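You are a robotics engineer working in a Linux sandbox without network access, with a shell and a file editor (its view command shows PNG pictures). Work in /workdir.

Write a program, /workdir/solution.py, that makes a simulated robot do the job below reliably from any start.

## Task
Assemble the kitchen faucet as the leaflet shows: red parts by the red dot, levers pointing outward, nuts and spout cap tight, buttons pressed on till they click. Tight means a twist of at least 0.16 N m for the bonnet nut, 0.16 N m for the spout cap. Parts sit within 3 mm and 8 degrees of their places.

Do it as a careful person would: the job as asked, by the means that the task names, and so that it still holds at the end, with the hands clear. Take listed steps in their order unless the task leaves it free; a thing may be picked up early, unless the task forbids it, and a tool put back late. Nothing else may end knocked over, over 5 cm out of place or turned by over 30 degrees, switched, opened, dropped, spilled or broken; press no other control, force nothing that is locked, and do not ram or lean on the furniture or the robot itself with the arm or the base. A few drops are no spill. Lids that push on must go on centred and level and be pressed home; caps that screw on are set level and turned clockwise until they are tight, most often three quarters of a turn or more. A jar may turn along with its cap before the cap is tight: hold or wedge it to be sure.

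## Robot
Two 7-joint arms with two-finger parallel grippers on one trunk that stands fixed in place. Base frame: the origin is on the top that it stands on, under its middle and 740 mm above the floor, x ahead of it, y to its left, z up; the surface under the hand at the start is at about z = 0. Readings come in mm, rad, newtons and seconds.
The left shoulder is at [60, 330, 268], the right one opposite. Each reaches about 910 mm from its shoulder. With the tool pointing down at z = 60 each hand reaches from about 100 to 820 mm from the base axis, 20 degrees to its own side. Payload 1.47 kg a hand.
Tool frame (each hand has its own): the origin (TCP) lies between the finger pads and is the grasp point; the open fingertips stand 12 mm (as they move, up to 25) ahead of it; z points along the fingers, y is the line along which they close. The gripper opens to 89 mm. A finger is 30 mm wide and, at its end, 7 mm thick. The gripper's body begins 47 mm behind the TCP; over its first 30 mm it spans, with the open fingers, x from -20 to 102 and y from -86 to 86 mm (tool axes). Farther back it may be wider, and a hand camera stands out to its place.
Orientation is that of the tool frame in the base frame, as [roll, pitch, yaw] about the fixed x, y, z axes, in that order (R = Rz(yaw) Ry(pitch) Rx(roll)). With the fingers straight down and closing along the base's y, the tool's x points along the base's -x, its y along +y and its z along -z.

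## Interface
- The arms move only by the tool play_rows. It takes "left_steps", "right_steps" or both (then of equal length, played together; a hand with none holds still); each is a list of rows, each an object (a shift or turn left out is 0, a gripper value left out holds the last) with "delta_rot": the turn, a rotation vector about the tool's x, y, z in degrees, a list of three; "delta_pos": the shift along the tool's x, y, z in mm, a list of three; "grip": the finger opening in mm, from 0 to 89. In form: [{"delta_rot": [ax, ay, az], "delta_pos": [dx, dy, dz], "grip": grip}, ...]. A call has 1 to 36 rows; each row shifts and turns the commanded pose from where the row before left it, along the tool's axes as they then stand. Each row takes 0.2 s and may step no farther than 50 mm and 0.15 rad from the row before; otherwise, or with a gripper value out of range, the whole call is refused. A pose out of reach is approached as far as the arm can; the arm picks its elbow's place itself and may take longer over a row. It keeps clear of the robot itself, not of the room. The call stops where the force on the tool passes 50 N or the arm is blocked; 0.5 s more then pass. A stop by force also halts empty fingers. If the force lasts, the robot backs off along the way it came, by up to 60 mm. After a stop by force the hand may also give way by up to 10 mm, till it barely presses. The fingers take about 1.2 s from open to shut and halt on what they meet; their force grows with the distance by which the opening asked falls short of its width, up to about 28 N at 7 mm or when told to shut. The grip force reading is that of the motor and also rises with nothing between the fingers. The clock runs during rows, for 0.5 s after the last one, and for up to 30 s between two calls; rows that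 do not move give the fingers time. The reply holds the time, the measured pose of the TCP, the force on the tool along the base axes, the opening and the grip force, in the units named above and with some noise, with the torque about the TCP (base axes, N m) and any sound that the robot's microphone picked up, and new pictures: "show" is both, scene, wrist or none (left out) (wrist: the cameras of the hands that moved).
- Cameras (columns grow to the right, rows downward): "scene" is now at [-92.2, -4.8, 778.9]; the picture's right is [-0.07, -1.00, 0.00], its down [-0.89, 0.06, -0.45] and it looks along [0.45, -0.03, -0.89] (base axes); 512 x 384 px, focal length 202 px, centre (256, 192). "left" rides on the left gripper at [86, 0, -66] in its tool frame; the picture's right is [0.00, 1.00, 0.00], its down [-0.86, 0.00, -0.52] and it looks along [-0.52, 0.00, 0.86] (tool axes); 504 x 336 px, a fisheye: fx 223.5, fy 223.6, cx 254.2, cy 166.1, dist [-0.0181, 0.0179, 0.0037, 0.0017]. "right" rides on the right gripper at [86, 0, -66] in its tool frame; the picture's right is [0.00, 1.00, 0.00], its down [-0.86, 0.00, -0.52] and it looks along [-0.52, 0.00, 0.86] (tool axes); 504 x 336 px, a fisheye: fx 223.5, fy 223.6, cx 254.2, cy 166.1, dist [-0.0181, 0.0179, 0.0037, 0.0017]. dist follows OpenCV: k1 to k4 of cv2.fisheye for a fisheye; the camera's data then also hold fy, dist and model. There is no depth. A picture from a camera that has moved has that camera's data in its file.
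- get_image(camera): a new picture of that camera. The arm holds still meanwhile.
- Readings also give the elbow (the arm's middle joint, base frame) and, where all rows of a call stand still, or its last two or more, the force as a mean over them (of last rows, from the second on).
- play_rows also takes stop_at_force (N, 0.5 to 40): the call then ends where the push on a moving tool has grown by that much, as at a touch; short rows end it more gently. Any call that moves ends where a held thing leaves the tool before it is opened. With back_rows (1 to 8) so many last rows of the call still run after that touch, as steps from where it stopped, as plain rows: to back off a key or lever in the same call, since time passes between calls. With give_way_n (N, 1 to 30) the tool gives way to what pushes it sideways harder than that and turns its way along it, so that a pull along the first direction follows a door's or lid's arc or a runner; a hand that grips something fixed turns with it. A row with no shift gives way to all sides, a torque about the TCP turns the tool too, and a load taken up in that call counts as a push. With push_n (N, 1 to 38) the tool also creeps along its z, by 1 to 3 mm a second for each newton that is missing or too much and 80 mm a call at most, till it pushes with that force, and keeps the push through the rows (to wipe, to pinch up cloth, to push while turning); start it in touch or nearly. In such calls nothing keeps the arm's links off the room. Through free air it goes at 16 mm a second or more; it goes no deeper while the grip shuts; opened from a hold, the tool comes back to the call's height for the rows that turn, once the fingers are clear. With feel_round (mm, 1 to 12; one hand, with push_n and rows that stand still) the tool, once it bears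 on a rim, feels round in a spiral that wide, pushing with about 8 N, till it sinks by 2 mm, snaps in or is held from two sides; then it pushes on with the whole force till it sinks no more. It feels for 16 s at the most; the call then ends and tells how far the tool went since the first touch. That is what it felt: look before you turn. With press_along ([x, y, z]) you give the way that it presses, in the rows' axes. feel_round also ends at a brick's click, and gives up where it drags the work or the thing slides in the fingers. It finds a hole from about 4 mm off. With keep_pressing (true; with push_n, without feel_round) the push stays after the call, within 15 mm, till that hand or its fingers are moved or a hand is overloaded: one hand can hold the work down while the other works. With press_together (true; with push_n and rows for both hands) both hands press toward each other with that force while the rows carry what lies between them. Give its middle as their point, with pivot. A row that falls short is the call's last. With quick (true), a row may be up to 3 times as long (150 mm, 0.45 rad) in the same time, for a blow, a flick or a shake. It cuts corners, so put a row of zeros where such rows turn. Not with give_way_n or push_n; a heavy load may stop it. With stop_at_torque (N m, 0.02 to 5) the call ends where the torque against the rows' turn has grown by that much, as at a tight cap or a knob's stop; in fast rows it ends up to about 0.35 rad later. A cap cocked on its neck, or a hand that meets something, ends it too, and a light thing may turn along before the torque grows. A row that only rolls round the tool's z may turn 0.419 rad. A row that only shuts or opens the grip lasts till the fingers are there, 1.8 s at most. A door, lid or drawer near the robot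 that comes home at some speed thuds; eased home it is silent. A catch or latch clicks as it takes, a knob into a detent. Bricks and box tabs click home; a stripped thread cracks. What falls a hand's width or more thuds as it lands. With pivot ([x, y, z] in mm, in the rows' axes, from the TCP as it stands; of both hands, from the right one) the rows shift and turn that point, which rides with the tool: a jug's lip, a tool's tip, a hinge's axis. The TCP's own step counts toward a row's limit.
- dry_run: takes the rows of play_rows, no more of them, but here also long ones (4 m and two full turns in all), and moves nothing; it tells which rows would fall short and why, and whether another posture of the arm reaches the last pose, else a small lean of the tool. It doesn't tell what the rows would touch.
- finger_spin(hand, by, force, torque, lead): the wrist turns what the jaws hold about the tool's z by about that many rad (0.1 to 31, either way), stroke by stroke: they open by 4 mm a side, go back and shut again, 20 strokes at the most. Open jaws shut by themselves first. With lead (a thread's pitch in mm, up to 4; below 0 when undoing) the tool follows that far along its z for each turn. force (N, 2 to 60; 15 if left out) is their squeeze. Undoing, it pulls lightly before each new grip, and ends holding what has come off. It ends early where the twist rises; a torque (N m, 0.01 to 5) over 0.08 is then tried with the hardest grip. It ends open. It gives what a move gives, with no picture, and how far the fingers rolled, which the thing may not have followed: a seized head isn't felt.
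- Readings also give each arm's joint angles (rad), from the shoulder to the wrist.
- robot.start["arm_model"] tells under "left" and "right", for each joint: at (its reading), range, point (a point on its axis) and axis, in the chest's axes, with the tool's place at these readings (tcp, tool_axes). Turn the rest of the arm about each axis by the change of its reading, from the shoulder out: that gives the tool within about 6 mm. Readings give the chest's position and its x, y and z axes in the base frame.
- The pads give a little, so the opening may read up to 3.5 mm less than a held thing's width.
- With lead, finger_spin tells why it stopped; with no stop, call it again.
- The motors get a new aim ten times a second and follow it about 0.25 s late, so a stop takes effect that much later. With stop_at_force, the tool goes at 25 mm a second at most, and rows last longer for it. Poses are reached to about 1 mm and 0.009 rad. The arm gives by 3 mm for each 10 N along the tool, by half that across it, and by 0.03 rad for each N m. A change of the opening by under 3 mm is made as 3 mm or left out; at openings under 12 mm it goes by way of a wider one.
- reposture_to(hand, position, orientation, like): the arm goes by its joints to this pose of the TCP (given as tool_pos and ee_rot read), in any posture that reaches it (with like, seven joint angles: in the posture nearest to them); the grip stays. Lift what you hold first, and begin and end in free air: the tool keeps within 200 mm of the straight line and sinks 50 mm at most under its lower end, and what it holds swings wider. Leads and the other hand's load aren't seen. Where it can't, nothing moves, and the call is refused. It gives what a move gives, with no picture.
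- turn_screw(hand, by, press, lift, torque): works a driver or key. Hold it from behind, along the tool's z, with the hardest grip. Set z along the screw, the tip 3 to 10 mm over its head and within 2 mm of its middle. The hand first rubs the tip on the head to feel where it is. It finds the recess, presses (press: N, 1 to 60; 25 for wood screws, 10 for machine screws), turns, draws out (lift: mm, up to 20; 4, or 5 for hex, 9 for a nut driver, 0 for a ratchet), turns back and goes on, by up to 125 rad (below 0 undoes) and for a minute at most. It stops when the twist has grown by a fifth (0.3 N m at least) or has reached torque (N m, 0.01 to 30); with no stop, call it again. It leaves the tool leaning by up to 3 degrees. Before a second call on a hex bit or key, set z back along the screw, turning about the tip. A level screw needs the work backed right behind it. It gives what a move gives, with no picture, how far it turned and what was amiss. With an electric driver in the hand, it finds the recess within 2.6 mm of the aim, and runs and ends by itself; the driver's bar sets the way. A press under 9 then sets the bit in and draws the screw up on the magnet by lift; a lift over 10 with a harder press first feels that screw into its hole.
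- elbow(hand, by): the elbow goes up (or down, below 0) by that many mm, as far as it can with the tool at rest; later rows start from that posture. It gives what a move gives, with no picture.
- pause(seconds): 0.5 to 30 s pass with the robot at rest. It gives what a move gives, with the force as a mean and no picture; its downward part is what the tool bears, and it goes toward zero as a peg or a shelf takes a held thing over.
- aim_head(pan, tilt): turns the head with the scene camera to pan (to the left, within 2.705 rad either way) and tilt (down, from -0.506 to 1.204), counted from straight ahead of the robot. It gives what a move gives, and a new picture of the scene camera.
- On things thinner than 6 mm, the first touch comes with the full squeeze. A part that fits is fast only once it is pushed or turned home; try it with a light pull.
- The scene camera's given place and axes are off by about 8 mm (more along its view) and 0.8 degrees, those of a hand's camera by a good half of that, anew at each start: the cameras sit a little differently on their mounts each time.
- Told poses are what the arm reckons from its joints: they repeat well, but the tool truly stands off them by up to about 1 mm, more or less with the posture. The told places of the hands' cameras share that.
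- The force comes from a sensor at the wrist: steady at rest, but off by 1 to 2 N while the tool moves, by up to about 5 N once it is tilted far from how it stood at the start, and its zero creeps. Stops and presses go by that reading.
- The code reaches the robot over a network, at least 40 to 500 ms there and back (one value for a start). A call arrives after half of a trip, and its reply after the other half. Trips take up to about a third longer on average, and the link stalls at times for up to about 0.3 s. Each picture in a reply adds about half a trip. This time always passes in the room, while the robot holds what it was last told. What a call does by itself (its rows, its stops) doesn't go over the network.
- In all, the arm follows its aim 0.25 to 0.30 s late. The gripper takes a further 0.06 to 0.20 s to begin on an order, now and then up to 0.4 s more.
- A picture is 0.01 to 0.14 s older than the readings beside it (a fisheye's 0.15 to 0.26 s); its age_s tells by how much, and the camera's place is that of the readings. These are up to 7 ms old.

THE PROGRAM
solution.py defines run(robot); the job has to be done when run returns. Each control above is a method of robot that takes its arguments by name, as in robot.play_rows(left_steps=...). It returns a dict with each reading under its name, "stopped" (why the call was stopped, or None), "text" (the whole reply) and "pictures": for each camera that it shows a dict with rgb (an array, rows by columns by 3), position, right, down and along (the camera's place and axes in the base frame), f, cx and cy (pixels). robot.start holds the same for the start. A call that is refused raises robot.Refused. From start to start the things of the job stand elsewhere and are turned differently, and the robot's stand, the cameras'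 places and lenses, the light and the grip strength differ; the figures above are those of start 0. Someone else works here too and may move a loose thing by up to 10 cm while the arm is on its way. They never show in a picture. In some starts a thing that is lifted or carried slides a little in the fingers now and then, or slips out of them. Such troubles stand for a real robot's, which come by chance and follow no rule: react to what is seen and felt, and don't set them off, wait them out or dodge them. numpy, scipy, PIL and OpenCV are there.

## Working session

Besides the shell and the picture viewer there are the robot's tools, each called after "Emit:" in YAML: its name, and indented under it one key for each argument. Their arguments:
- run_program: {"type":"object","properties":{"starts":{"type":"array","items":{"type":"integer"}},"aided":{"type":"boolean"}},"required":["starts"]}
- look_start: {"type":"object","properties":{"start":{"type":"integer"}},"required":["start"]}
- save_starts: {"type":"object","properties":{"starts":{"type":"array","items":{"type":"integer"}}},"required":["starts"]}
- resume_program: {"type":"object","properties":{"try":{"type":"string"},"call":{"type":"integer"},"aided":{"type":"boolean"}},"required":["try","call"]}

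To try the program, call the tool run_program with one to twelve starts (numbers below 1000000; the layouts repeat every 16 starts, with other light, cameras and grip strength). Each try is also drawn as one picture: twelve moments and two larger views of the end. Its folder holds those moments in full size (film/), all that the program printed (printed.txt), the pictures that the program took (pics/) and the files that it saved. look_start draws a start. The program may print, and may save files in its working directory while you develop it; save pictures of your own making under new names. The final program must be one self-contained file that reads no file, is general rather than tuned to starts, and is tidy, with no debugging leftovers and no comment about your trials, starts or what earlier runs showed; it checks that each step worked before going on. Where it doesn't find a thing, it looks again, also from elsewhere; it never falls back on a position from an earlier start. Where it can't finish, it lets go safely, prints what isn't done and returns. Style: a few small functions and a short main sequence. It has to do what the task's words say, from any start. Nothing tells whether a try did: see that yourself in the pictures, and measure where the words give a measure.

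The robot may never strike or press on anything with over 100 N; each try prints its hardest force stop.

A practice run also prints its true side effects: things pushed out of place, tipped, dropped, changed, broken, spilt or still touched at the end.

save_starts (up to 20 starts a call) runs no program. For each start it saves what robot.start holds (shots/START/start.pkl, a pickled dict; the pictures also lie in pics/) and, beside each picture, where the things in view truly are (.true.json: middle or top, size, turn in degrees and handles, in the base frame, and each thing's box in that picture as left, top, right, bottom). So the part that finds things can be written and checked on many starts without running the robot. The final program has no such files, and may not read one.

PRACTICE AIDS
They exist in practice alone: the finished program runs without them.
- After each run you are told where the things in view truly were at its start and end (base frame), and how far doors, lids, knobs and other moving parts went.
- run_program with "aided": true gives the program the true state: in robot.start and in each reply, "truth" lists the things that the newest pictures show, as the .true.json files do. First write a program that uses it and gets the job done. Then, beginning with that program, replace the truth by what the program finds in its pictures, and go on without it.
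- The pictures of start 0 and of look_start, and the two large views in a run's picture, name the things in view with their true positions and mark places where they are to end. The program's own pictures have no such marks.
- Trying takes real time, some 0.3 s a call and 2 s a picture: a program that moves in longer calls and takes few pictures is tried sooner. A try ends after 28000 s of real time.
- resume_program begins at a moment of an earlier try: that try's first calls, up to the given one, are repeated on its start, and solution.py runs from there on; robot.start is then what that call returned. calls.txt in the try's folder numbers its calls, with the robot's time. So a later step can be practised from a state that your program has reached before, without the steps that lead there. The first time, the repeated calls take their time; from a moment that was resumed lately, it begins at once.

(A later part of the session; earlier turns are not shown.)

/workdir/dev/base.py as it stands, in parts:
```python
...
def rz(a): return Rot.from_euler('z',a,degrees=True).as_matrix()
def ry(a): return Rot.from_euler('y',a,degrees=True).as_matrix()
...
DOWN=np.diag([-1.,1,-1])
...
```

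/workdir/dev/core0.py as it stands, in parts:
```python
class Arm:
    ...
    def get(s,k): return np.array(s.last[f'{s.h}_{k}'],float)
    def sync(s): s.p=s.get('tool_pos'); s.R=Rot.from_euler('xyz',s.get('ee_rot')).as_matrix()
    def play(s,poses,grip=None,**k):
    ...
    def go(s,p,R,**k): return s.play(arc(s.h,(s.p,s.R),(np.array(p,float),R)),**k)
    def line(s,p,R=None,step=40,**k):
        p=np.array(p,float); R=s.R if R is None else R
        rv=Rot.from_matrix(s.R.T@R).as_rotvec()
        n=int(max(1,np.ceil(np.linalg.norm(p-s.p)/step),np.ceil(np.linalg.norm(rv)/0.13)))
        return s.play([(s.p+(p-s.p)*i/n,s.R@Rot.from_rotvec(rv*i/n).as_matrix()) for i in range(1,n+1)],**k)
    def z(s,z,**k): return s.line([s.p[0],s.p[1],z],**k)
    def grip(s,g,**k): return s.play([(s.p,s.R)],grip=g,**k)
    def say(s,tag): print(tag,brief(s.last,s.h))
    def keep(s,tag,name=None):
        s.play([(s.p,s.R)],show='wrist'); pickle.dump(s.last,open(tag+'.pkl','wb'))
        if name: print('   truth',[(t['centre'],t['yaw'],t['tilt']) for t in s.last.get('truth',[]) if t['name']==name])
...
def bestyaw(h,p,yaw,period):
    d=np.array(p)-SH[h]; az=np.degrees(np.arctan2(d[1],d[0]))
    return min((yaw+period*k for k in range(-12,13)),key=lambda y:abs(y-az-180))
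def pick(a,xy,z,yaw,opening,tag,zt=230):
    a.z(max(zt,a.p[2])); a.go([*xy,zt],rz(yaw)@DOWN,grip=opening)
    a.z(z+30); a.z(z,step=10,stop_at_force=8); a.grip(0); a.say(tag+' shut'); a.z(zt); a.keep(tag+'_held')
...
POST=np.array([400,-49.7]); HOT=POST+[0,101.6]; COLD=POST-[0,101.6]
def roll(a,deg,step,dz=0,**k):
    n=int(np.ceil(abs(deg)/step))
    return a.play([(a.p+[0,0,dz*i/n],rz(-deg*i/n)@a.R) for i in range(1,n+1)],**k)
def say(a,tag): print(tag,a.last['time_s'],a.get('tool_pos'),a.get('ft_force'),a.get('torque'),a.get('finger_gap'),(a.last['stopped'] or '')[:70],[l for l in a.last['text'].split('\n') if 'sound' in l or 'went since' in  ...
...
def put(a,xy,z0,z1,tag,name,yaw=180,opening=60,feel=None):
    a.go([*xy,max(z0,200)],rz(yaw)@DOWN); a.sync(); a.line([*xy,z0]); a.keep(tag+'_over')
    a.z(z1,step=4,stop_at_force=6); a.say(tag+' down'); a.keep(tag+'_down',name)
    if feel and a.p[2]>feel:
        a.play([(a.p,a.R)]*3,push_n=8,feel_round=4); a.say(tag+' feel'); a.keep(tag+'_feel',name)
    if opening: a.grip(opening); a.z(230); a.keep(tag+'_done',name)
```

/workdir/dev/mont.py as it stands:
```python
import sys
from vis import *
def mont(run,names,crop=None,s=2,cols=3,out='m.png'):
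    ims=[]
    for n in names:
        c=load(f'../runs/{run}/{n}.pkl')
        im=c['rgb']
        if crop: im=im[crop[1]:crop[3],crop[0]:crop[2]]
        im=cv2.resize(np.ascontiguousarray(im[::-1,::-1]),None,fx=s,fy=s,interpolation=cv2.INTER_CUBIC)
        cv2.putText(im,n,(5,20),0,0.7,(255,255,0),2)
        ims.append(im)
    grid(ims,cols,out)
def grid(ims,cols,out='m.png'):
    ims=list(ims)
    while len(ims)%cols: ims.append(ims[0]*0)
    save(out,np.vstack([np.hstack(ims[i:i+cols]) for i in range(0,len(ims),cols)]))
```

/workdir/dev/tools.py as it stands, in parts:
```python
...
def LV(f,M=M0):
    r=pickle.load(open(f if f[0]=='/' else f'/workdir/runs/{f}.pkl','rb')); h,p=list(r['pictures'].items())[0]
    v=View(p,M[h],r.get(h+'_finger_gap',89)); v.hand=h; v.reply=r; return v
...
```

View /workdir/dev/m.png

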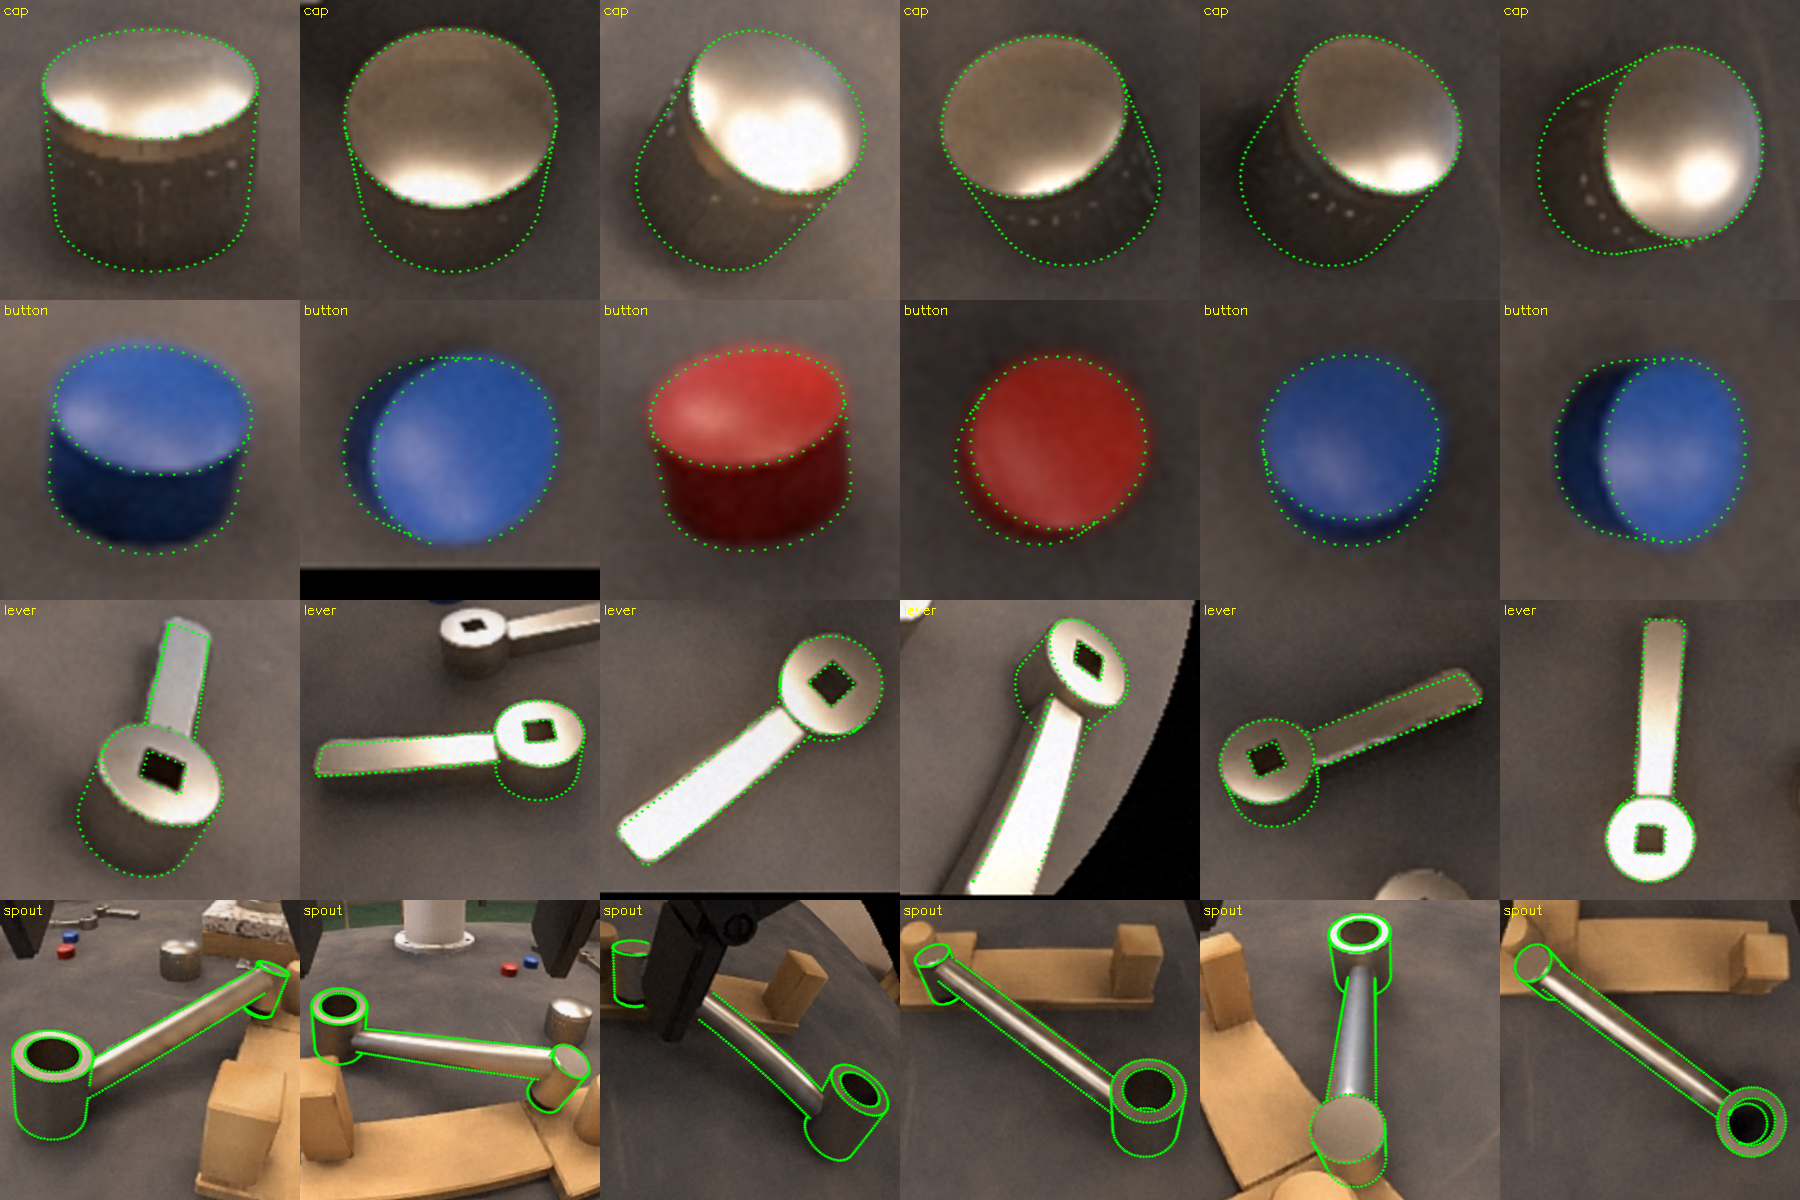

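View /workdir/dev/m2.png

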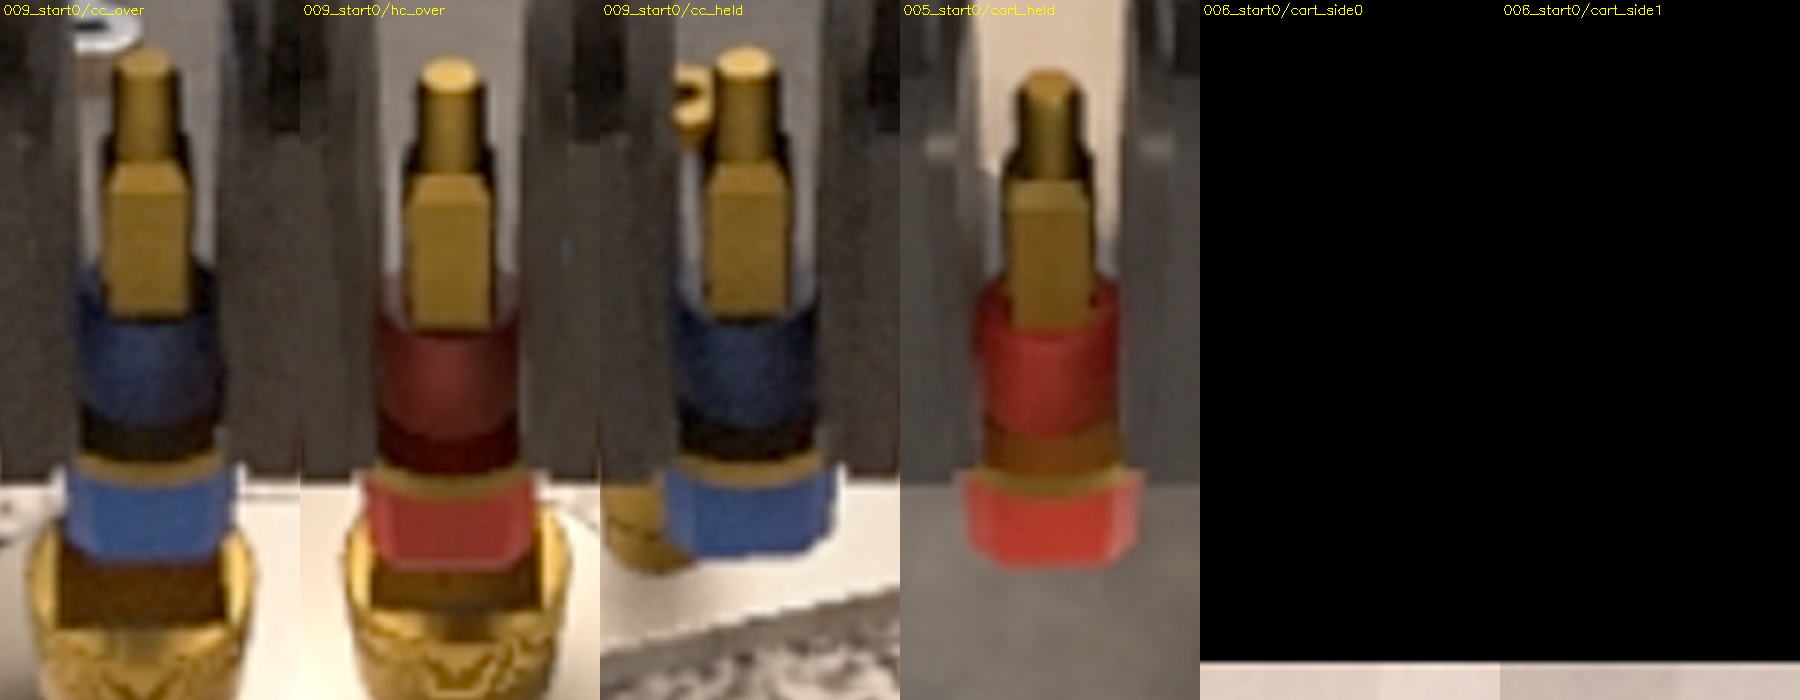

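```bash
cd /workdir/dev; tail -1 ../runs/013_start0/calls.txt; cat > e6.py <<'EOF'
def exact(a):
    a.play([(a.p,a.R)],show='wrist'); c=a.last['pictures'][a.h]
    A=np.stack([c['right'],c['down'],c['along']],1); M=ry(-31.13)@rz(90); R=A@M.T; p=c['position']-R@[86.4,0,-66.4]
    print('  cam-vs-told',np.round(p-a.get('tool_pos'),2),np.round(Rot.from_matrix(R@Rot.from_euler('xyz',a.get('ee_rot')).as_matrix().T).as_rotvec(degrees=True),2),'cmd',np.round(a.p-p,2))
def run(robot):
    L=Arm(robot,'left'); R=Arm(robot,'right')
    S=Rot.from_rotvec([-3.3,15.23,54.04],degrees=True).as_matrix(); o=np.array([326.3,-458.7,5.07])
    R.go(o+S@[0,0,150],S@DOWN,grip=65); exact(R); R.sync(); R.line(o+S@[0,0,60],S@DOWN); exact(R); R.keep('sp_open')
    R.line(o+S@[0,0,38],step=10,stop_at_force=8); R.grip(0); R.say('sp shut'); R.keep('sp_shut'); R.z(230); R.say('sp up'); R.keep('sp_held','swivel spout')
    put(R,POST,190,105,'sp','swivel spout',opening=0,feel=None); exact(R)
    if R.p[2]>112:
        R.play([(R.p,R.R)]*3,push_n=15,feel_round=4); R.say('sp feel'); R.keep('sp_feel','swivel spout')
    R.grip(60); R.z(230); R.keep('sp_done','swivel spout')
    pick(R,(338.5,-263.5),32,bestyaw('right',(339,-264,0),0,10),65,'cap')
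    put(R,POST,200,135,'cap','spout cap',yaw=39+300,opening=0); exact(R)
    for k in range(6):
        roll(R,240,12,-1.0,stop_at_torque=0.08); R.say('roll'); 
        stop=R.last['stopped']
        R.keep(f'cap_r{k}','spout cap')
        if stop: break
        R.grip(52); roll(R,-240,23.5); R.grip(0)
    for k in range(8):
        roll(R,4,2); R.say('more')
        if R.get('torque')[2]>0.3: break
    R.grip(60); R.z(240); R.keep('cap_done','spout cap')
EOF
cat base.py core0.py e6.py > ../solution.py
```

```text
217 527.7 s play_rows
```

Emit:
resume_program:
  try: "013_start0"
  call: 217
  aided: true

```text
start 0: the program ran to its end; ended at 690 s after 72 calls; force stops 0; side effects: none; picture: runs/014_start0/film.png
truly, at the start (base frame, mm): hot cartridge middle [476.0, 135.0, 30.0], turned 133.0 degrees; bell cover middle [268.0, 302.0, 20.0], turned 67.0 degrees; lever handle middle [186.0, -110.0, 8.0], turned -4.0 degrees; cold cartridge middle [489.0, -53.0, 30.0], turned -104.0 degrees; bell cover middle [506.0, 253.0, 20.0], turned 169.0 degrees; lever handle middle [145.0, -169.0, 8.0], turned -169.0 degrees; spray diverter middle [419.0, 362.0, 14.0], turned -9.0 degrees; bearing ring middle [342.0, 343.0, 5.0], turned 91.0 degrees; swivel spout middle [375.0, -396.0, 29.0], turned 144.0 degrees; bonnet nut middle [173.0, 4.0, 8.0], turned -149.0 degrees; hot button middle [202.0, -262.0, 6.0], turned 75.0 degrees; bonnet nut middle [299.0, 65.0, 8.0], turned 24.0 degrees; cold button middle [178.0, -219.0, 6.0], turned -17.0 degrees; spout cap middle [339.0, -264.0, 16.0], turned 27.0 degrees; leaflet middle [654.0, -36.0, 133.0], turned -83.0 degrees
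truly, at the end (base frame, mm): hot cartridge middle [400.0, 52.0, 93.0], turned 90.0 degrees; bell cover middle [400.0, 52.0, 82.0], turned 130.0 degrees; lever handle middle [186.0, -110.0, 8.0], turned -4.0 degrees; cold cartridge middle [400.0, -152.0, 93.0], turned -90.0 degrees; bell cover middle [401.0, -151.0, 82.0], turned -118.0 degrees; lever handle middle [145.0, -169.0, 8.0], turned -169.0 degrees; bearing ring middle [401.0, -49.0, 67.0], turned 150.0 degrees; swivel spout middle [513.0, -158.0, 16.0], turned -93.0 degrees; bonnet nut middle [400.0, -152.0, 82.0], turned -160.0 degrees; hot button middle [202.0, -262.0, 6.0], turned 75.0 degrees; bonnet nut middle [400.0, 52.0, 82.0], turned 87.0 degrees; cold button middle [178.0, -219.0, 6.0], turned -17.0 degrees; spout cap middle [400.0, -50.0, 126.0], turned -129.0 degrees; leaflet middle [660.0, -30.0, 133.0], turned -85.0 degrees
  42.5] [-0.3  0.5  0.5] [-0.05 -0.02  0.02] 40.0  []
sp up 545.1 [ 333.6 -452.4  230.4] [-0.2  0.8 -1.5] [-0.12 -0.03  0.01] 40.0  []
   truth [([330.0, -445.0, 134.0], 143.0, 104)]
sp down 555.1 [400.5 -49.2 159.9] [0.1 0.6 0.9] [-0.06  0.    0.  ] 0.0 stopped in row 10 (right hand): the force on the tool changed by as mu []
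   truth [([513.0, -158.0, 16.0], -93.0, 90)]
  cam-vs-told [-0.5   0.69  0.22] [ 0.1   0.02 -0.07] cmd [ 0.7  -0.49 -0.22]
sp feel 574.5 [400.8 -54.5 159.8] [3.5 1.6 7.1] [ 0.01 -0.11 -0.03] 0.0  ['the right tool went since the first touch: [0.2, -5.1, 0.1]']
   truth [([513.0, -158.0, 16.0], -93.0, 90)]
   truth [([513.0, -158.0, 16.0], -93.0, 90)]
cap shut 588.9 [ 334.6 -266.1   29.5] [-0.4  0.4  0.3] [-0.07 -0.01  0.  ] 39.7  []
cap down 604.5 [400.  -49.9 145.4] [-0.4 -0.1  0.3] [-0.05 -0.02 -0.03] 39.7 stopped in row 16 (right hand): the force on the tool changed by as mu []
   truth [([400.0, -50.0, 132.0], -116.0, 0)]
  cam-vs-told [-0.52  0.62  0.02] [ 0.04  0.04 -0.13] cmd [ 0.42 -0.62 -0.02]
roll 612.8 [399.9 -50.3 144.5] [ 0.  -2.3 -1.3] [-0.03 -0.08  0.02] 40.0  []
   truth [([400.0, -50.0, 131.0], 4.0, 0)]
roll 624.8 [399.9 -50.5 144.4] [-0.7 -4.3 -0.1] [-0.06 -0.12  0.02] 40.0  []
   truth [([400.0, -50.0, 130.0], 124.0, 0)]
roll 637.0 [400.  -50.8 144.5] [-0.1 -3.  -0.2] [-0.03 -0.17  0.02] 39.7  []
   truth [([400.0, -50.0, 129.0], -117.0, 0)]
roll 649.1 [400.1 -51.1 144.7] [ 2.3 -3.1 -0.2] [-0.08 -0.03  0.01] 39.7  []
   truth [([400.0, -50.0, 128.0], 3.0, 0)]
roll 662.5 [400.1 -51.1 144.1] [ 1.1 -2.5 -0.1] [-0.05 -0.1   0.01] 39.7  []
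   truth [([400.0, -50.0, 127.0], 122.0, 0)]
roll 676.2 [400.2 -51.5 144.4] [ 0.1  1.  -0.5] [-0.09 -0.07 -0.12] 39.7 stopped in row 20 (right hand): the torque grew by the amount asked; t []
   truth [([400.0, -50.0, 127.0], -108.0, 0)]
more 678.3 [400.1 -51.5 144.4] [-0.9  0.1  0.1] [-0.11 -0.08  0.13] 39.7  []
more 679.4 [400.  -51.5 144.4] [-0.2  0.2 -0.1] [-0.03 -0.09  0.3 ] 39.7  []
more 680.5 [400.  -51.5 144.3] [-0.6  0.1  0.4] [-0.11  0.    0.19] 39.7  []
more 681.6 [399.9 -51.5 144.3] [-0.6  0.4  0. ] [-0.14 -0.05  0.23] 39.7  []
more 682.8 [399.8 -51.1 144.3] [-0.5  1.   0. ] [-0.19 -0.05  0.23] 39.7  []
more 683.9 [399.9 -50.3 144.5] [-0.5  2.7 -0.2] [-0.11 -0.06  0.25] 40.0  []
more 685.0 [399.9 -51.2 144.3] [-1.1  2.4  0.2] [0.02 0.09 0.29] 40.0  []
more 686.1 [399.8 -51.7 144.3] [-3.7  0.7  1.7] [-0.09  0.15  0.25] 40.0  []
   truth [([400.0, -50.0, 126.0], -129.0, 0)]
```

```bash
head -20 /workdir/runs/014_start0/printed.txt
```

```text
  cam-vs-told [-0.64  0.38 -0.02] [ 0.04 -0.01 -0.07] cmd [ 0.75 -0.93 -1.52]
  cam-vs-told [-0.61  0.22 -0.22] [ 0.03  0.1  -0.03] cmd [ 0.61  0.54 -0.26]
sp shut 542.5 [ 333.5 -453.2   42.5] [-0.3  0.5  0.5] [-0.05 -0.02  0.02] 40.0  []
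sp up 545.1 [ 333.6 -452.4  230.4] [-0.2  0.8 -1.5] [-0.12 -0.03  0.01] 40.0  []
   truth [([330.0, -445.0, 134.0], 143.0, 104)]
sp down 555.1 [400.5 -49.2 159.9] [0.1 0.6 0.9] [-0.06  0.    0.  ] 0.0 stopped in row 10 (right hand): the force on the tool changed by as mu []
   truth [([513.0, -158.0, 16.0], -93.0, 90)]
  cam-vs-told [-0.5   0.69  0.22] [ 0.1   0.02 -0.07] cmd [ 0.7  -0.49 -0.22]
sp feel 574.5 [400.8 -54.5 159.8] [3.5 1.6 7.1] [ 0.01 -0.11 -0.03] 0.0  ['the right tool went since the first touch: [0.2, -5.1, 0.1]']
   truth [([513.0, -158.0, 16.0], -93.0, 90)]
   truth [([513.0, -158.0, 16.0], -93.0, 90)]
cap shut 588.9 [ 334.6 -266.1   29.5] [-0.4  0.4  0.3] [-0.07 -0.01  0.  ] 39.7  []
cap down 604.5 [400.  -49.9 145.4] [-0.4 -0.1  0.3] [-0.05 -0.02 -0.03] 39.7 stopped in row 16 (right hand): the force on the tool changed by as mu []
   truth [([400.0, -50.0, 132.0], -116.0, 0)]
  cam-vs-told [-0.52  0.62  0.02] [ 0.04  0.04 -0.13] cmd [ 0.42 -0.62 -0.02]
roll 612.8 [399.9 -50.3 144.5] [ 0.  -2.3 -1.3] [-0.03 -0.08  0.02] 40.0  []
   truth [([400.0, -50.0, 131.0], 4.0, 0)]
roll 624.8 [399.9 -50.5 144.4] [-0.7 -4.3 -0.1] [-0.06 -0.12  0.02] 40.0  []
   truth [([400.0, -50.0, 130.0], 124.0, 0)]
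roll 637.0 [400.  -50.8 144.5] [-0.1 -3.  -0.2] [-0.03 -0.17  0.02] 39.7  []
```

```bash
cd /workdir/dev
cat > e6.py <<'EOF'
def run(robot):
    L=Arm(robot,'left'); R=Arm(robot,'right')
    S=Rot.from_rotvec([-3.3,15.23,54.04],degrees=True).as_matrix(); o=np.array([326.9,-459.1,5.07])
    G=rz(90)@DOWN
    R.go(o+S@[0,0,150],S@G,grip=50); R.sync(); R.line(o+S@[-2,0,75],S@G); R.keep('sp_open')
    R.line(o+S@[-2,0,56],step=10,stop_at_force=5); R.say('sp at'); R.grip(0); R.say('sp shut'); R.keep('sp_shut'); R.z(230); R.say('sp up'); R.keep('sp_held','swivel spout')
    R.go([*POST,230],rz(180)@G); R.sync(); R.line([*POST,205],rz(180)@G); R.keep('sp_over','swivel spout')
    R.z(120,step=4,stop_at_force=5); R.say('sp down'); R.keep('sp_down','swivel spout')
    if R.p[2]>132:
        R.play([(R.p,R.R)]*3,push_n=10,feel_round=4); R.say('sp feel'); R.keep('sp_feel','swivel spout')
    R.grip(50); R.z(230); R.keep('sp_done','swivel spout')
EOF
cat base.py core0.py e6.py > ../solution.py
```

```text
(no output)
```

Emit:
resume_program:
  try: "013_start0"
  call: 217
  aided: true

```text
start 0: the program ran to its end; ended at 559 s after 16 calls; force stops 0; side effects: none; picture: runs/015_start0/film.png
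truly, at the start (base frame, mm): hot cartridge middle [476.0, 135.0, 30.0], turned 133.0 degrees; bell cover middle [268.0, 302.0, 20.0], turned 67.0 degrees; lever handle middle [186.0, -110.0, 8.0], turned -4.0 degrees; cold cartridge middle [489.0, -53.0, 30.0], turned -104.0 degrees; bell cover middle [506.0, 253.0, 20.0], turned 169.0 degrees; lever handle middle [145.0, -169.0, 8.0], turned -169.0 degrees; spray diverter middle [419.0, 362.0, 14.0], turned -9.0 degrees; bearing ring middle [342.0, 343.0, 5.0], turned 91.0 degrees; swivel spout middle [375.0, -396.0, 29.0], turned 144.0 degrees; bonnet nut middle [173.0, 4.0, 8.0], turned -149.0 degrees; hot button middle [202.0, -262.0, 6.0], turned 75.0 degrees; bonnet nut middle [299.0, 65.0, 8.0], turned 24.0 degrees; cold button middle [178.0, -219.0, 6.0], turned -17.0 degrees; spout cap middle [339.0, -264.0, 16.0], turned 27.0 degrees; leaflet middle [654.0, -36.0, 133.0], turned -83.0 degrees
truly, at the end (base frame, mm): hot cartridge middle [400.0, 52.0, 93.0], turned 90.0 degrees; bell cover middle [400.0, 52.0, 82.0], turned 130.0 degrees; lever handle middle [186.0, -110.0, 8.0], turned -4.0 degrees; cold cartridge middle [400.0, -152.0, 93.0], turned -90.0 degrees; bell cover middle [400.0, -151.0, 82.0], turned -132.0 degrees; lever handle middle [145.0, -169.0, 8.0], turned -169.0 degrees; spray diverter middle [400.0, -50.0, 122.0], turned 53.0 degrees; bearing ring middle [401.0, -50.0, 67.0], turned 150.0 degrees; swivel spout middle [328.0, -50.0, 111.0], turned -90.0 degrees; hot button middle [202.0, -262.0, 6.0], turned 75.0 degrees; cold button middle [178.0, -219.0, 6.0], turned -17.0 degrees; spout cap middle [339.0, -264.0, 16.0], turned 27.0 degrees; leaflet middle [660.0, -30.0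, 133.0], turned -85.0 degrees
sp at 536.5 [ 336.1 -451.8   60.1] [-0.3  1.2  3.4] [-0.01  0.    0.01] 49.7  []
sp shut 538.4 [ 336.1 -451.6   60.1] [-0.2  1.3  0.7] [-0.19  0.08  0.02] 40.0  []
sp up 541.0 [ 336.3 -451.3  229.9] [-0.4  0.5 -2.1] [-0.18  0.05  0.01] 40.0  []
   truth [([373.0, -398.0, 199.0], 144.0, 15)]
   truth [([329.0, -49.0, 193.0], -90.0, 0)]
sp down 554.5 [400.7 -49.8 127.9] [-0.6  0.6 -1.5] [-0.1  -0.22  0.  ] 40.0 stopped in row 22 (right hand): the force on the tool changed by as mu []
   truth [([329.0, -50.0, 114.0], -90.0, 0)]
   truth [([328.0, -50.0, 111.0], -90.0, 4)]
```

```bash
cd /workdir/dev;  python -c "
from mont import *
mont('015_start0',['sp_open','sp_shut','sp_held','sp_over','sp_down','sp_done'],s=1.3,cols=3)
"
```

```text
(no output)
```

View /workdir/dev/m.png

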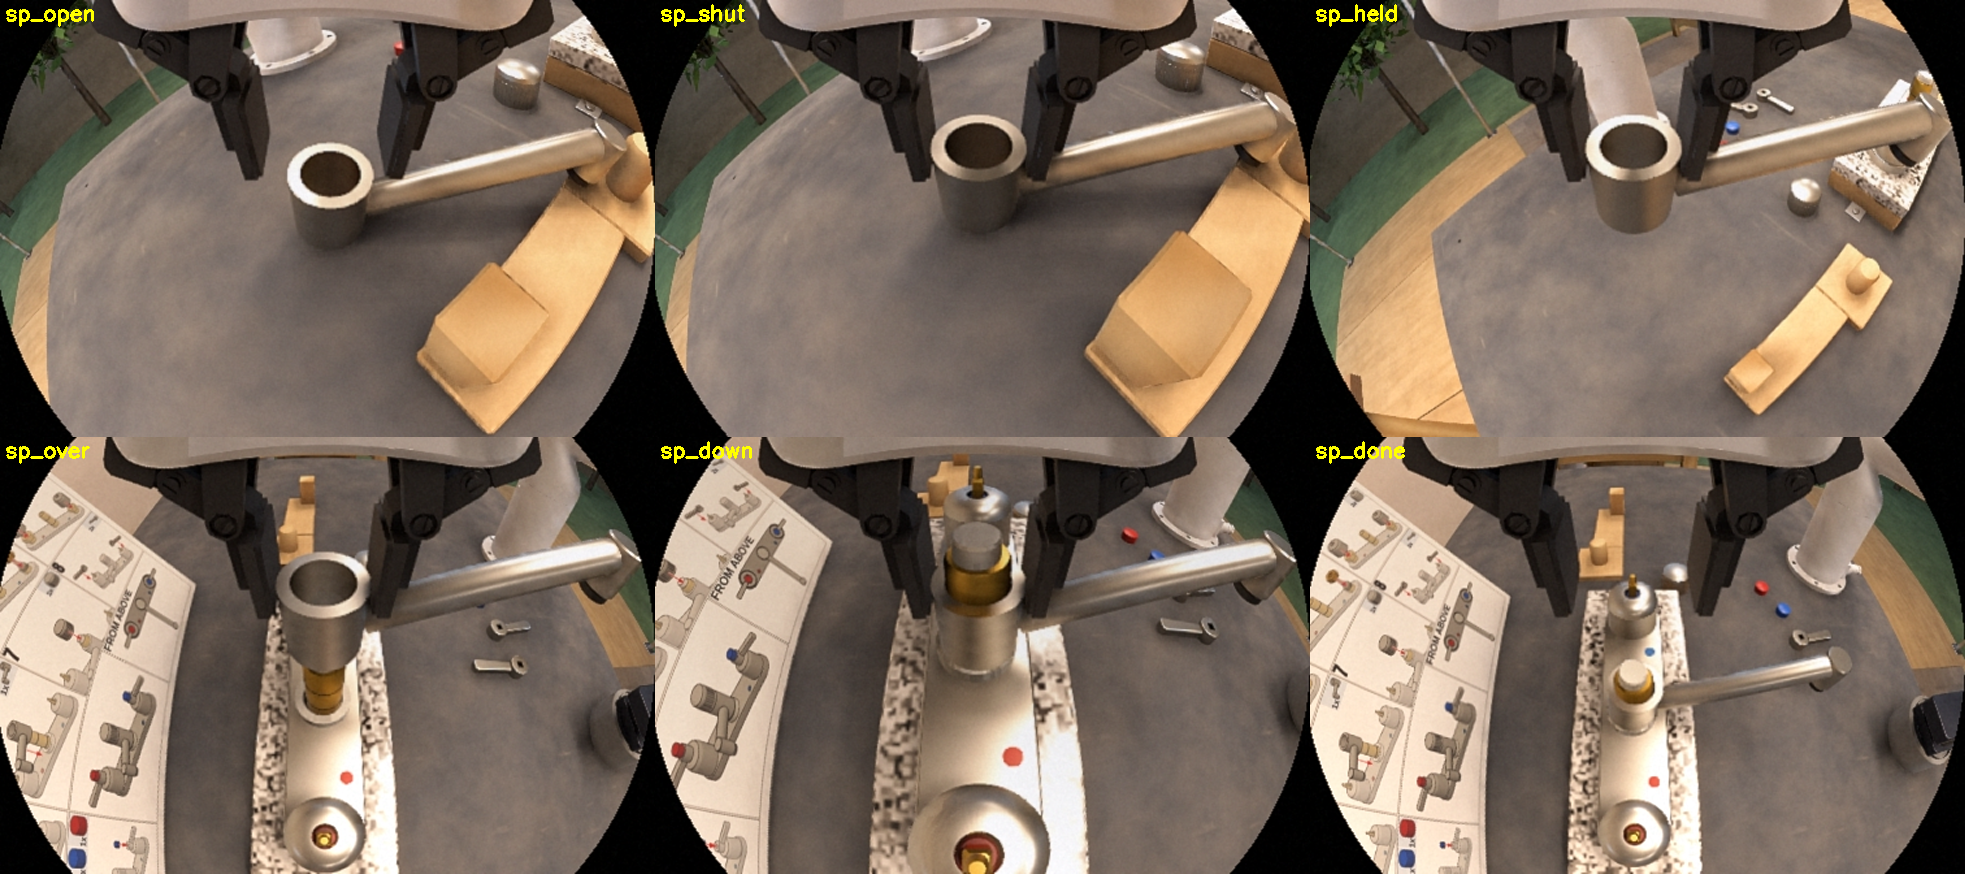

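```bash
cd /workdir/dev; tail -1 ../runs/015_start0/calls.txt; cat > e6.py <<'EOF'
def run(robot):
    L=Arm(robot,'left'); R=Arm(robot,'right')
    def pk(xy,z,yaw,op,tag):
        R.z(230); R.go([*xy,200],rz(yaw)@DOWN,grip=op); R.sync(); R.line([*xy,z+40],rz(yaw)@DOWN); R.keep(tag+'_open'); R.z(z,step=10,stop_at_force=8); R.grip(0); R.say(tag+' shut'); R.z(230); R.keep(tag+'_held')
    pk((338.5,-263.5),32,bestyaw('right',(339,-264,0),0,10),65,'cap')
    put(R,POST,200,135,'cap','spout cap',yaw=39+300,opening=0)
    for k in range(7):
        roll(R,240,23.5,-1.0,stop_at_torque=0.08); R.say('roll'); 
        if R.last['stopped']: break
        R.grip(52); roll(R,-240,23.5); R.grip(0)
    R.keep('cap_r','spout cap')
    R.last=robot.finger_spin(hand='right',by=3,force=60,torque=0.22,lead=1.6); R.sync(); R.say('spin'); print(R.last['text'].split('\n')[-3:])
    R.grip(60); R.z(240); R.keep('cap_done','spout cap'); R.keep('cap_done','swivel spout')
    pk((159.4,-107.5),27,176,45,'lev1')
    put(R,COLD,170,120,'lev1','lever handle',yaw=90,opening=45,feel=132)
    pk((171.2,-164),27,bestyaw('right',(171,-164,0),-169.2,360),45,'lev2')
    put(R,HOT+[1,1],170,120,'lev2','lever handle',yaw=90,opening=45,feel=132)
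    pk((178.6,-218.6),27,bestyaw('right',(178,-218,0),0,10),40,'but1')
    put(R,COLD,175,135,'but1','cold button',yaw=180,opening=0)
    R.play([(R.p,R.R)]*3,push_n=10,feel_round=3); R.say('but1 feel'); R.keep('but1_feel','cold button')
    R.z(R.p[2]-12,step=2,stop_at_force=35); R.say('but1 press'); R.keep('but1_press','cold button'); print(R.last['text'].split('\n')[-3:])
    R.grip(40); R.z(200); R.keep('but1_done','cold button')
EOF
cat base.py core0.py e6.py > ../solution.py
```

```text
233 559.1 s play_rows
```

Emit:
resume_program:
  try: "015_start0"
  call: 233
  aided: true

```text
start 0: the program ran to its end; ended at 768 s after 90 calls; force stops 0; side effects: none; picture: runs/016_start0/film.png
truly, at the start (base frame, mm): hot cartridge middle [476.0, 135.0, 30.0], turned 133.0 degrees; bell cover middle [268.0, 302.0, 20.0], turned 67.0 degrees; lever handle middle [186.0, -110.0, 8.0], turned -4.0 degrees; cold cartridge middle [489.0, -53.0, 30.0], turned -104.0 degrees; bell cover middle [506.0, 253.0, 20.0], turned 169.0 degrees; lever handle middle [145.0, -169.0, 8.0], turned -169.0 degrees; spray diverter middle [419.0, 362.0, 14.0], turned -9.0 degrees; bearing ring middle [342.0, 343.0, 5.0], turned 91.0 degrees; swivel spout middle [375.0, -396.0, 29.0], turned 144.0 degrees; bonnet nut middle [173.0, 4.0, 8.0], turned -149.0 degrees; hot button middle [202.0, -262.0, 6.0], turned 75.0 degrees; bonnet nut middle [299.0, 65.0, 8.0], turned 24.0 degrees; cold button middle [178.0, -219.0, 6.0], turned -17.0 degrees; spout cap middle [339.0, -264.0, 16.0], turned 27.0 degrees; leaflet middle [654.0, -36.0, 133.0], turned -83.0 degrees
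truly, at the end (base frame, mm): hot cartridge middle [400.0, 52.0, 93.0], turned 90.0 degrees; bell cover middle [400.0, 52.0, 82.0], turned 130.0 degrees; lever handle middle [400.0, -178.0, 109.0], turned -90.0 degrees; cold cartridge middle [400.0, -152.0, 93.0], turned -90.0 degrees; bell cover middle [400.0, -151.0, 82.0], turned -132.0 degrees; lever handle middle [145.0, -169.0, 8.0], turned -169.0 degrees; bearing ring middle [401.0, -50.0, 67.0], turned 149.0 degrees; swivel spout middle [330.0, -48.0, 114.0], turned -92.0 degrees; spout cap middle [400.0, -50.0, 128.0], turned -108.0 degrees; leaflet middle [660.0, -30.0, 133.0], turned -85.0 degrees
 [ 0.4  3.  -1.5] [-0.11  0.02  0.02] 40.0  []
roll 602.5 [400.1 -49.7 147.4] [-0.4  0.4  2.8] [-0.1  -0.02  0.03] 40.0  []
roll 612.9 [400.1 -49.8 146.2] [0.2 3.7 0.1] [-0.09  0.02  0.03] 40.0  []
roll 623.0 [400.  -50.2 144.7] [0.  0.4 0.1] [-0.06 -0.03  0.02] 40.0  []
roll 631.0 [400.3 -50.1 144.2] [-0.9  1.   0. ] [-0.06 -0.07 -0.29] 39.7 stopped in row 6 (right hand): the torque grew by the amount asked; th []
   truth [([400.0, -50.0, 128.0], -108.0, 0)]
spin 645.2 [400.3 -50.  143.8] [-0.3  0.  -0.2] [ 0.   -0.04  0.  ] 58.9 the twist at the wrist rose to the torque asked for []
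['fingers rolled: 0.0', 'strokes: 2', 'stopped: the twist at the wrist rose to the torque asked for']
   truth [([400.0, -50.0, 128.0], -108.0, 0)]
   truth [([330.0, -48.0, 114.0], -92.0, 0)]
lev1 shut 659.9 [ 158.9 -107.4   26.2] [-0.2  0.5  0.2] [-0.07 -0.01 -0.01] 25.9  []
lev1 down 672.1 [ 400.5 -152.   128.4] [-0.7  0.1  0.5] [ 0.   -0.05 -0.01] 25.9 stopped in row 13 (right hand): the force on the tool changed by as mu []
   truth [([400.0, -179.0, 110.0], -90.0, 0), ([145.0, -169.0, 8.0], -169.0, 0)]
   truth [([400.0, -178.0, 108.0], -90.0, 7), ([145.0, -169.0, 8.0], -169.0, 0)]
lev2 shut 686.6 [ 170.6 -163.6   60.5] [-0.4  0.7 -0.1] [-0.11 -0.04 -0.01] 0.0  []
lev2 down 697.4 [401.3  53.5 147.3] [-0.9  0.1  1. ] [-0.1  -0.05 -0.01] 0.0 stopped in row 8 (right hand): the force on the tool changed by as muc []
   truth [([145.0, -169.0, 8.0], -169.0, 0)]
lev2 feel 715.6 [402.1  50.  147.2] [-0.3  2.7  8.9] [-0.01 -0.03 -0.03] 0.0  ['the right tool went since the first touch: [1.0, -3.8, 0.2]']
   truth [([145.0, -169.0, 8.0], -169.0, 0)]
   truth [([400.0, -178.0, 108.0], -90.0, 7), ([145.0, -169.0, 8.0], -169.0, 0)]
but1 shut 731.0 [ 180.1 -218.    58.6] [-0.6  0.4 -0.3] [-0.06 -0.07 -0.01] 0.0  []
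but1 down 740.8 [ 399.6 -151.1  147.6] [-0.8  0.1  1. ] [-0.02 -0.01 -0.01] 0.0 stopped in row 10 (right hand): the force on the tool changed by as mu []
   truth [([178.0, -219.0, 6.0], -17.0, 0)]
but1 feel 759.1 [ 401.5 -150.3  147.4] [-1.9  2.   8. ] [-0.03  0.   -0.02] 0.0  ['the right tool went since the first touch: [1.9, 0.5, 0.1]']
   truth [([178.0, -219.0, 6.0], -17.0, 0)]
but1 press 762.0 [ 401.5 -150.3  147.1] [-8.  -3.  32.9] [-0.21  0.17 -0.02] 0.0  []
   truth [([178.0, -219.0, 6.0], -17.0, 0)]
['chest position: [-0.0, -0.2, 267.7]', 'chest axes: [[1.0, 0.0, 0.0005], [0.0, 1.0, -0.0002], [-0.0005, 0.0002, 1.0]]', 'head pan, tilt: [-0.07, 1.1]']
   truth []
```

```bash
cd /workdir/dev; head -20 ../runs/016_start0/printed.txt;  python -c "
from mont import *
mont('016_start0',['cap_over','cap_done','lev1_over','lev1_down','lev2_over','lev2_down','but1_over','but1_press','but1_done'],s=1.3,cols=3)
"
```

```text
cap shut 572.1 [ 337.6 -263.4   31.9] [-0.5  0.6  0.1] [-0.09 -0.06 -0.01] 40.0  []
cap down 587.6 [400.7 -50.3 148.6] [ 0.7  1.3 -2.2] [-0.01  0.   -0.02] 40.0 stopped in row 16 (right hand): the force on the tool changed by as mu []
   truth [([400.0, -50.0, 132.0], -114.0, 0)]
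roll 592.3 [400.1 -49.7 147.6] [ 0.4  3.  -1.5] [-0.11  0.02  0.02] 40.0  []
roll 602.5 [400.1 -49.7 147.4] [-0.4  0.4  2.8] [-0.1  -0.02  0.03] 40.0  []
roll 612.9 [400.1 -49.8 146.2] [0.2 3.7 0.1] [-0.09  0.02  0.03] 40.0  []
roll 623.0 [400.  -50.2 144.7] [0.  0.4 0.1] [-0.06 -0.03  0.02] 40.0  []
roll 631.0 [400.3 -50.1 144.2] [-0.9  1.   0. ] [-0.06 -0.07 -0.29] 39.7 stopped in row 6 (right hand): the torque grew by the amount asked; th []
   truth [([400.0, -50.0, 128.0], -108.0, 0)]
spin 645.2 [400.3 -50.  143.8] [-0.3  0.  -0.2] [ 0.   -0.04  0.  ] 58.9 the twist at the wrist rose to the torque asked for []
['fingers rolled: 0.0', 'strokes: 2', 'stopped: the twist at the wrist rose to the torque asked for']
   truth [([400.0, -50.0, 128.0], -108.0, 0)]
   truth [([330.0, -48.0, 114.0], -92.0, 0)]
lev1 shut 659.9 [ 158.9 -107.4   26.2] [-0.2  0.5  0.2] [-0.07 -0.01 -0.01] 25.9  []
lev1 down 672.1 [ 400.5 -152.   128.4] [-0.7  0.1  0.5] [ 0.   -0.05 -0.01] 25.9 stopped in row 13 (right hand): the force on the tool changed by as mu []
   truth [([400.0, -179.0, 110.0], -90.0, 0), ([145.0, -169.0, 8.0], -169.0, 0)]
   truth [([400.0, -178.0, 108.0], -90.0, 7), ([145.0, -169.0, 8.0], -169.0, 0)]
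lev2 shut 686.6 [ 170.6 -163.6   60.5] [-0.4  0.7 -0.1] [-0.11 -0.04 -0.01] 0.0  []
lev2 down 697.4 [401.3  53.5 147.3] [-0.9  0.1  1. ] [-0.1  -0.05 -0.01] 0.0 stopped in row 8 (right hand): the force on the tool changed by as muc []
   truth [([145.0, -169.0, 8.0], -169.0, 0)]
```

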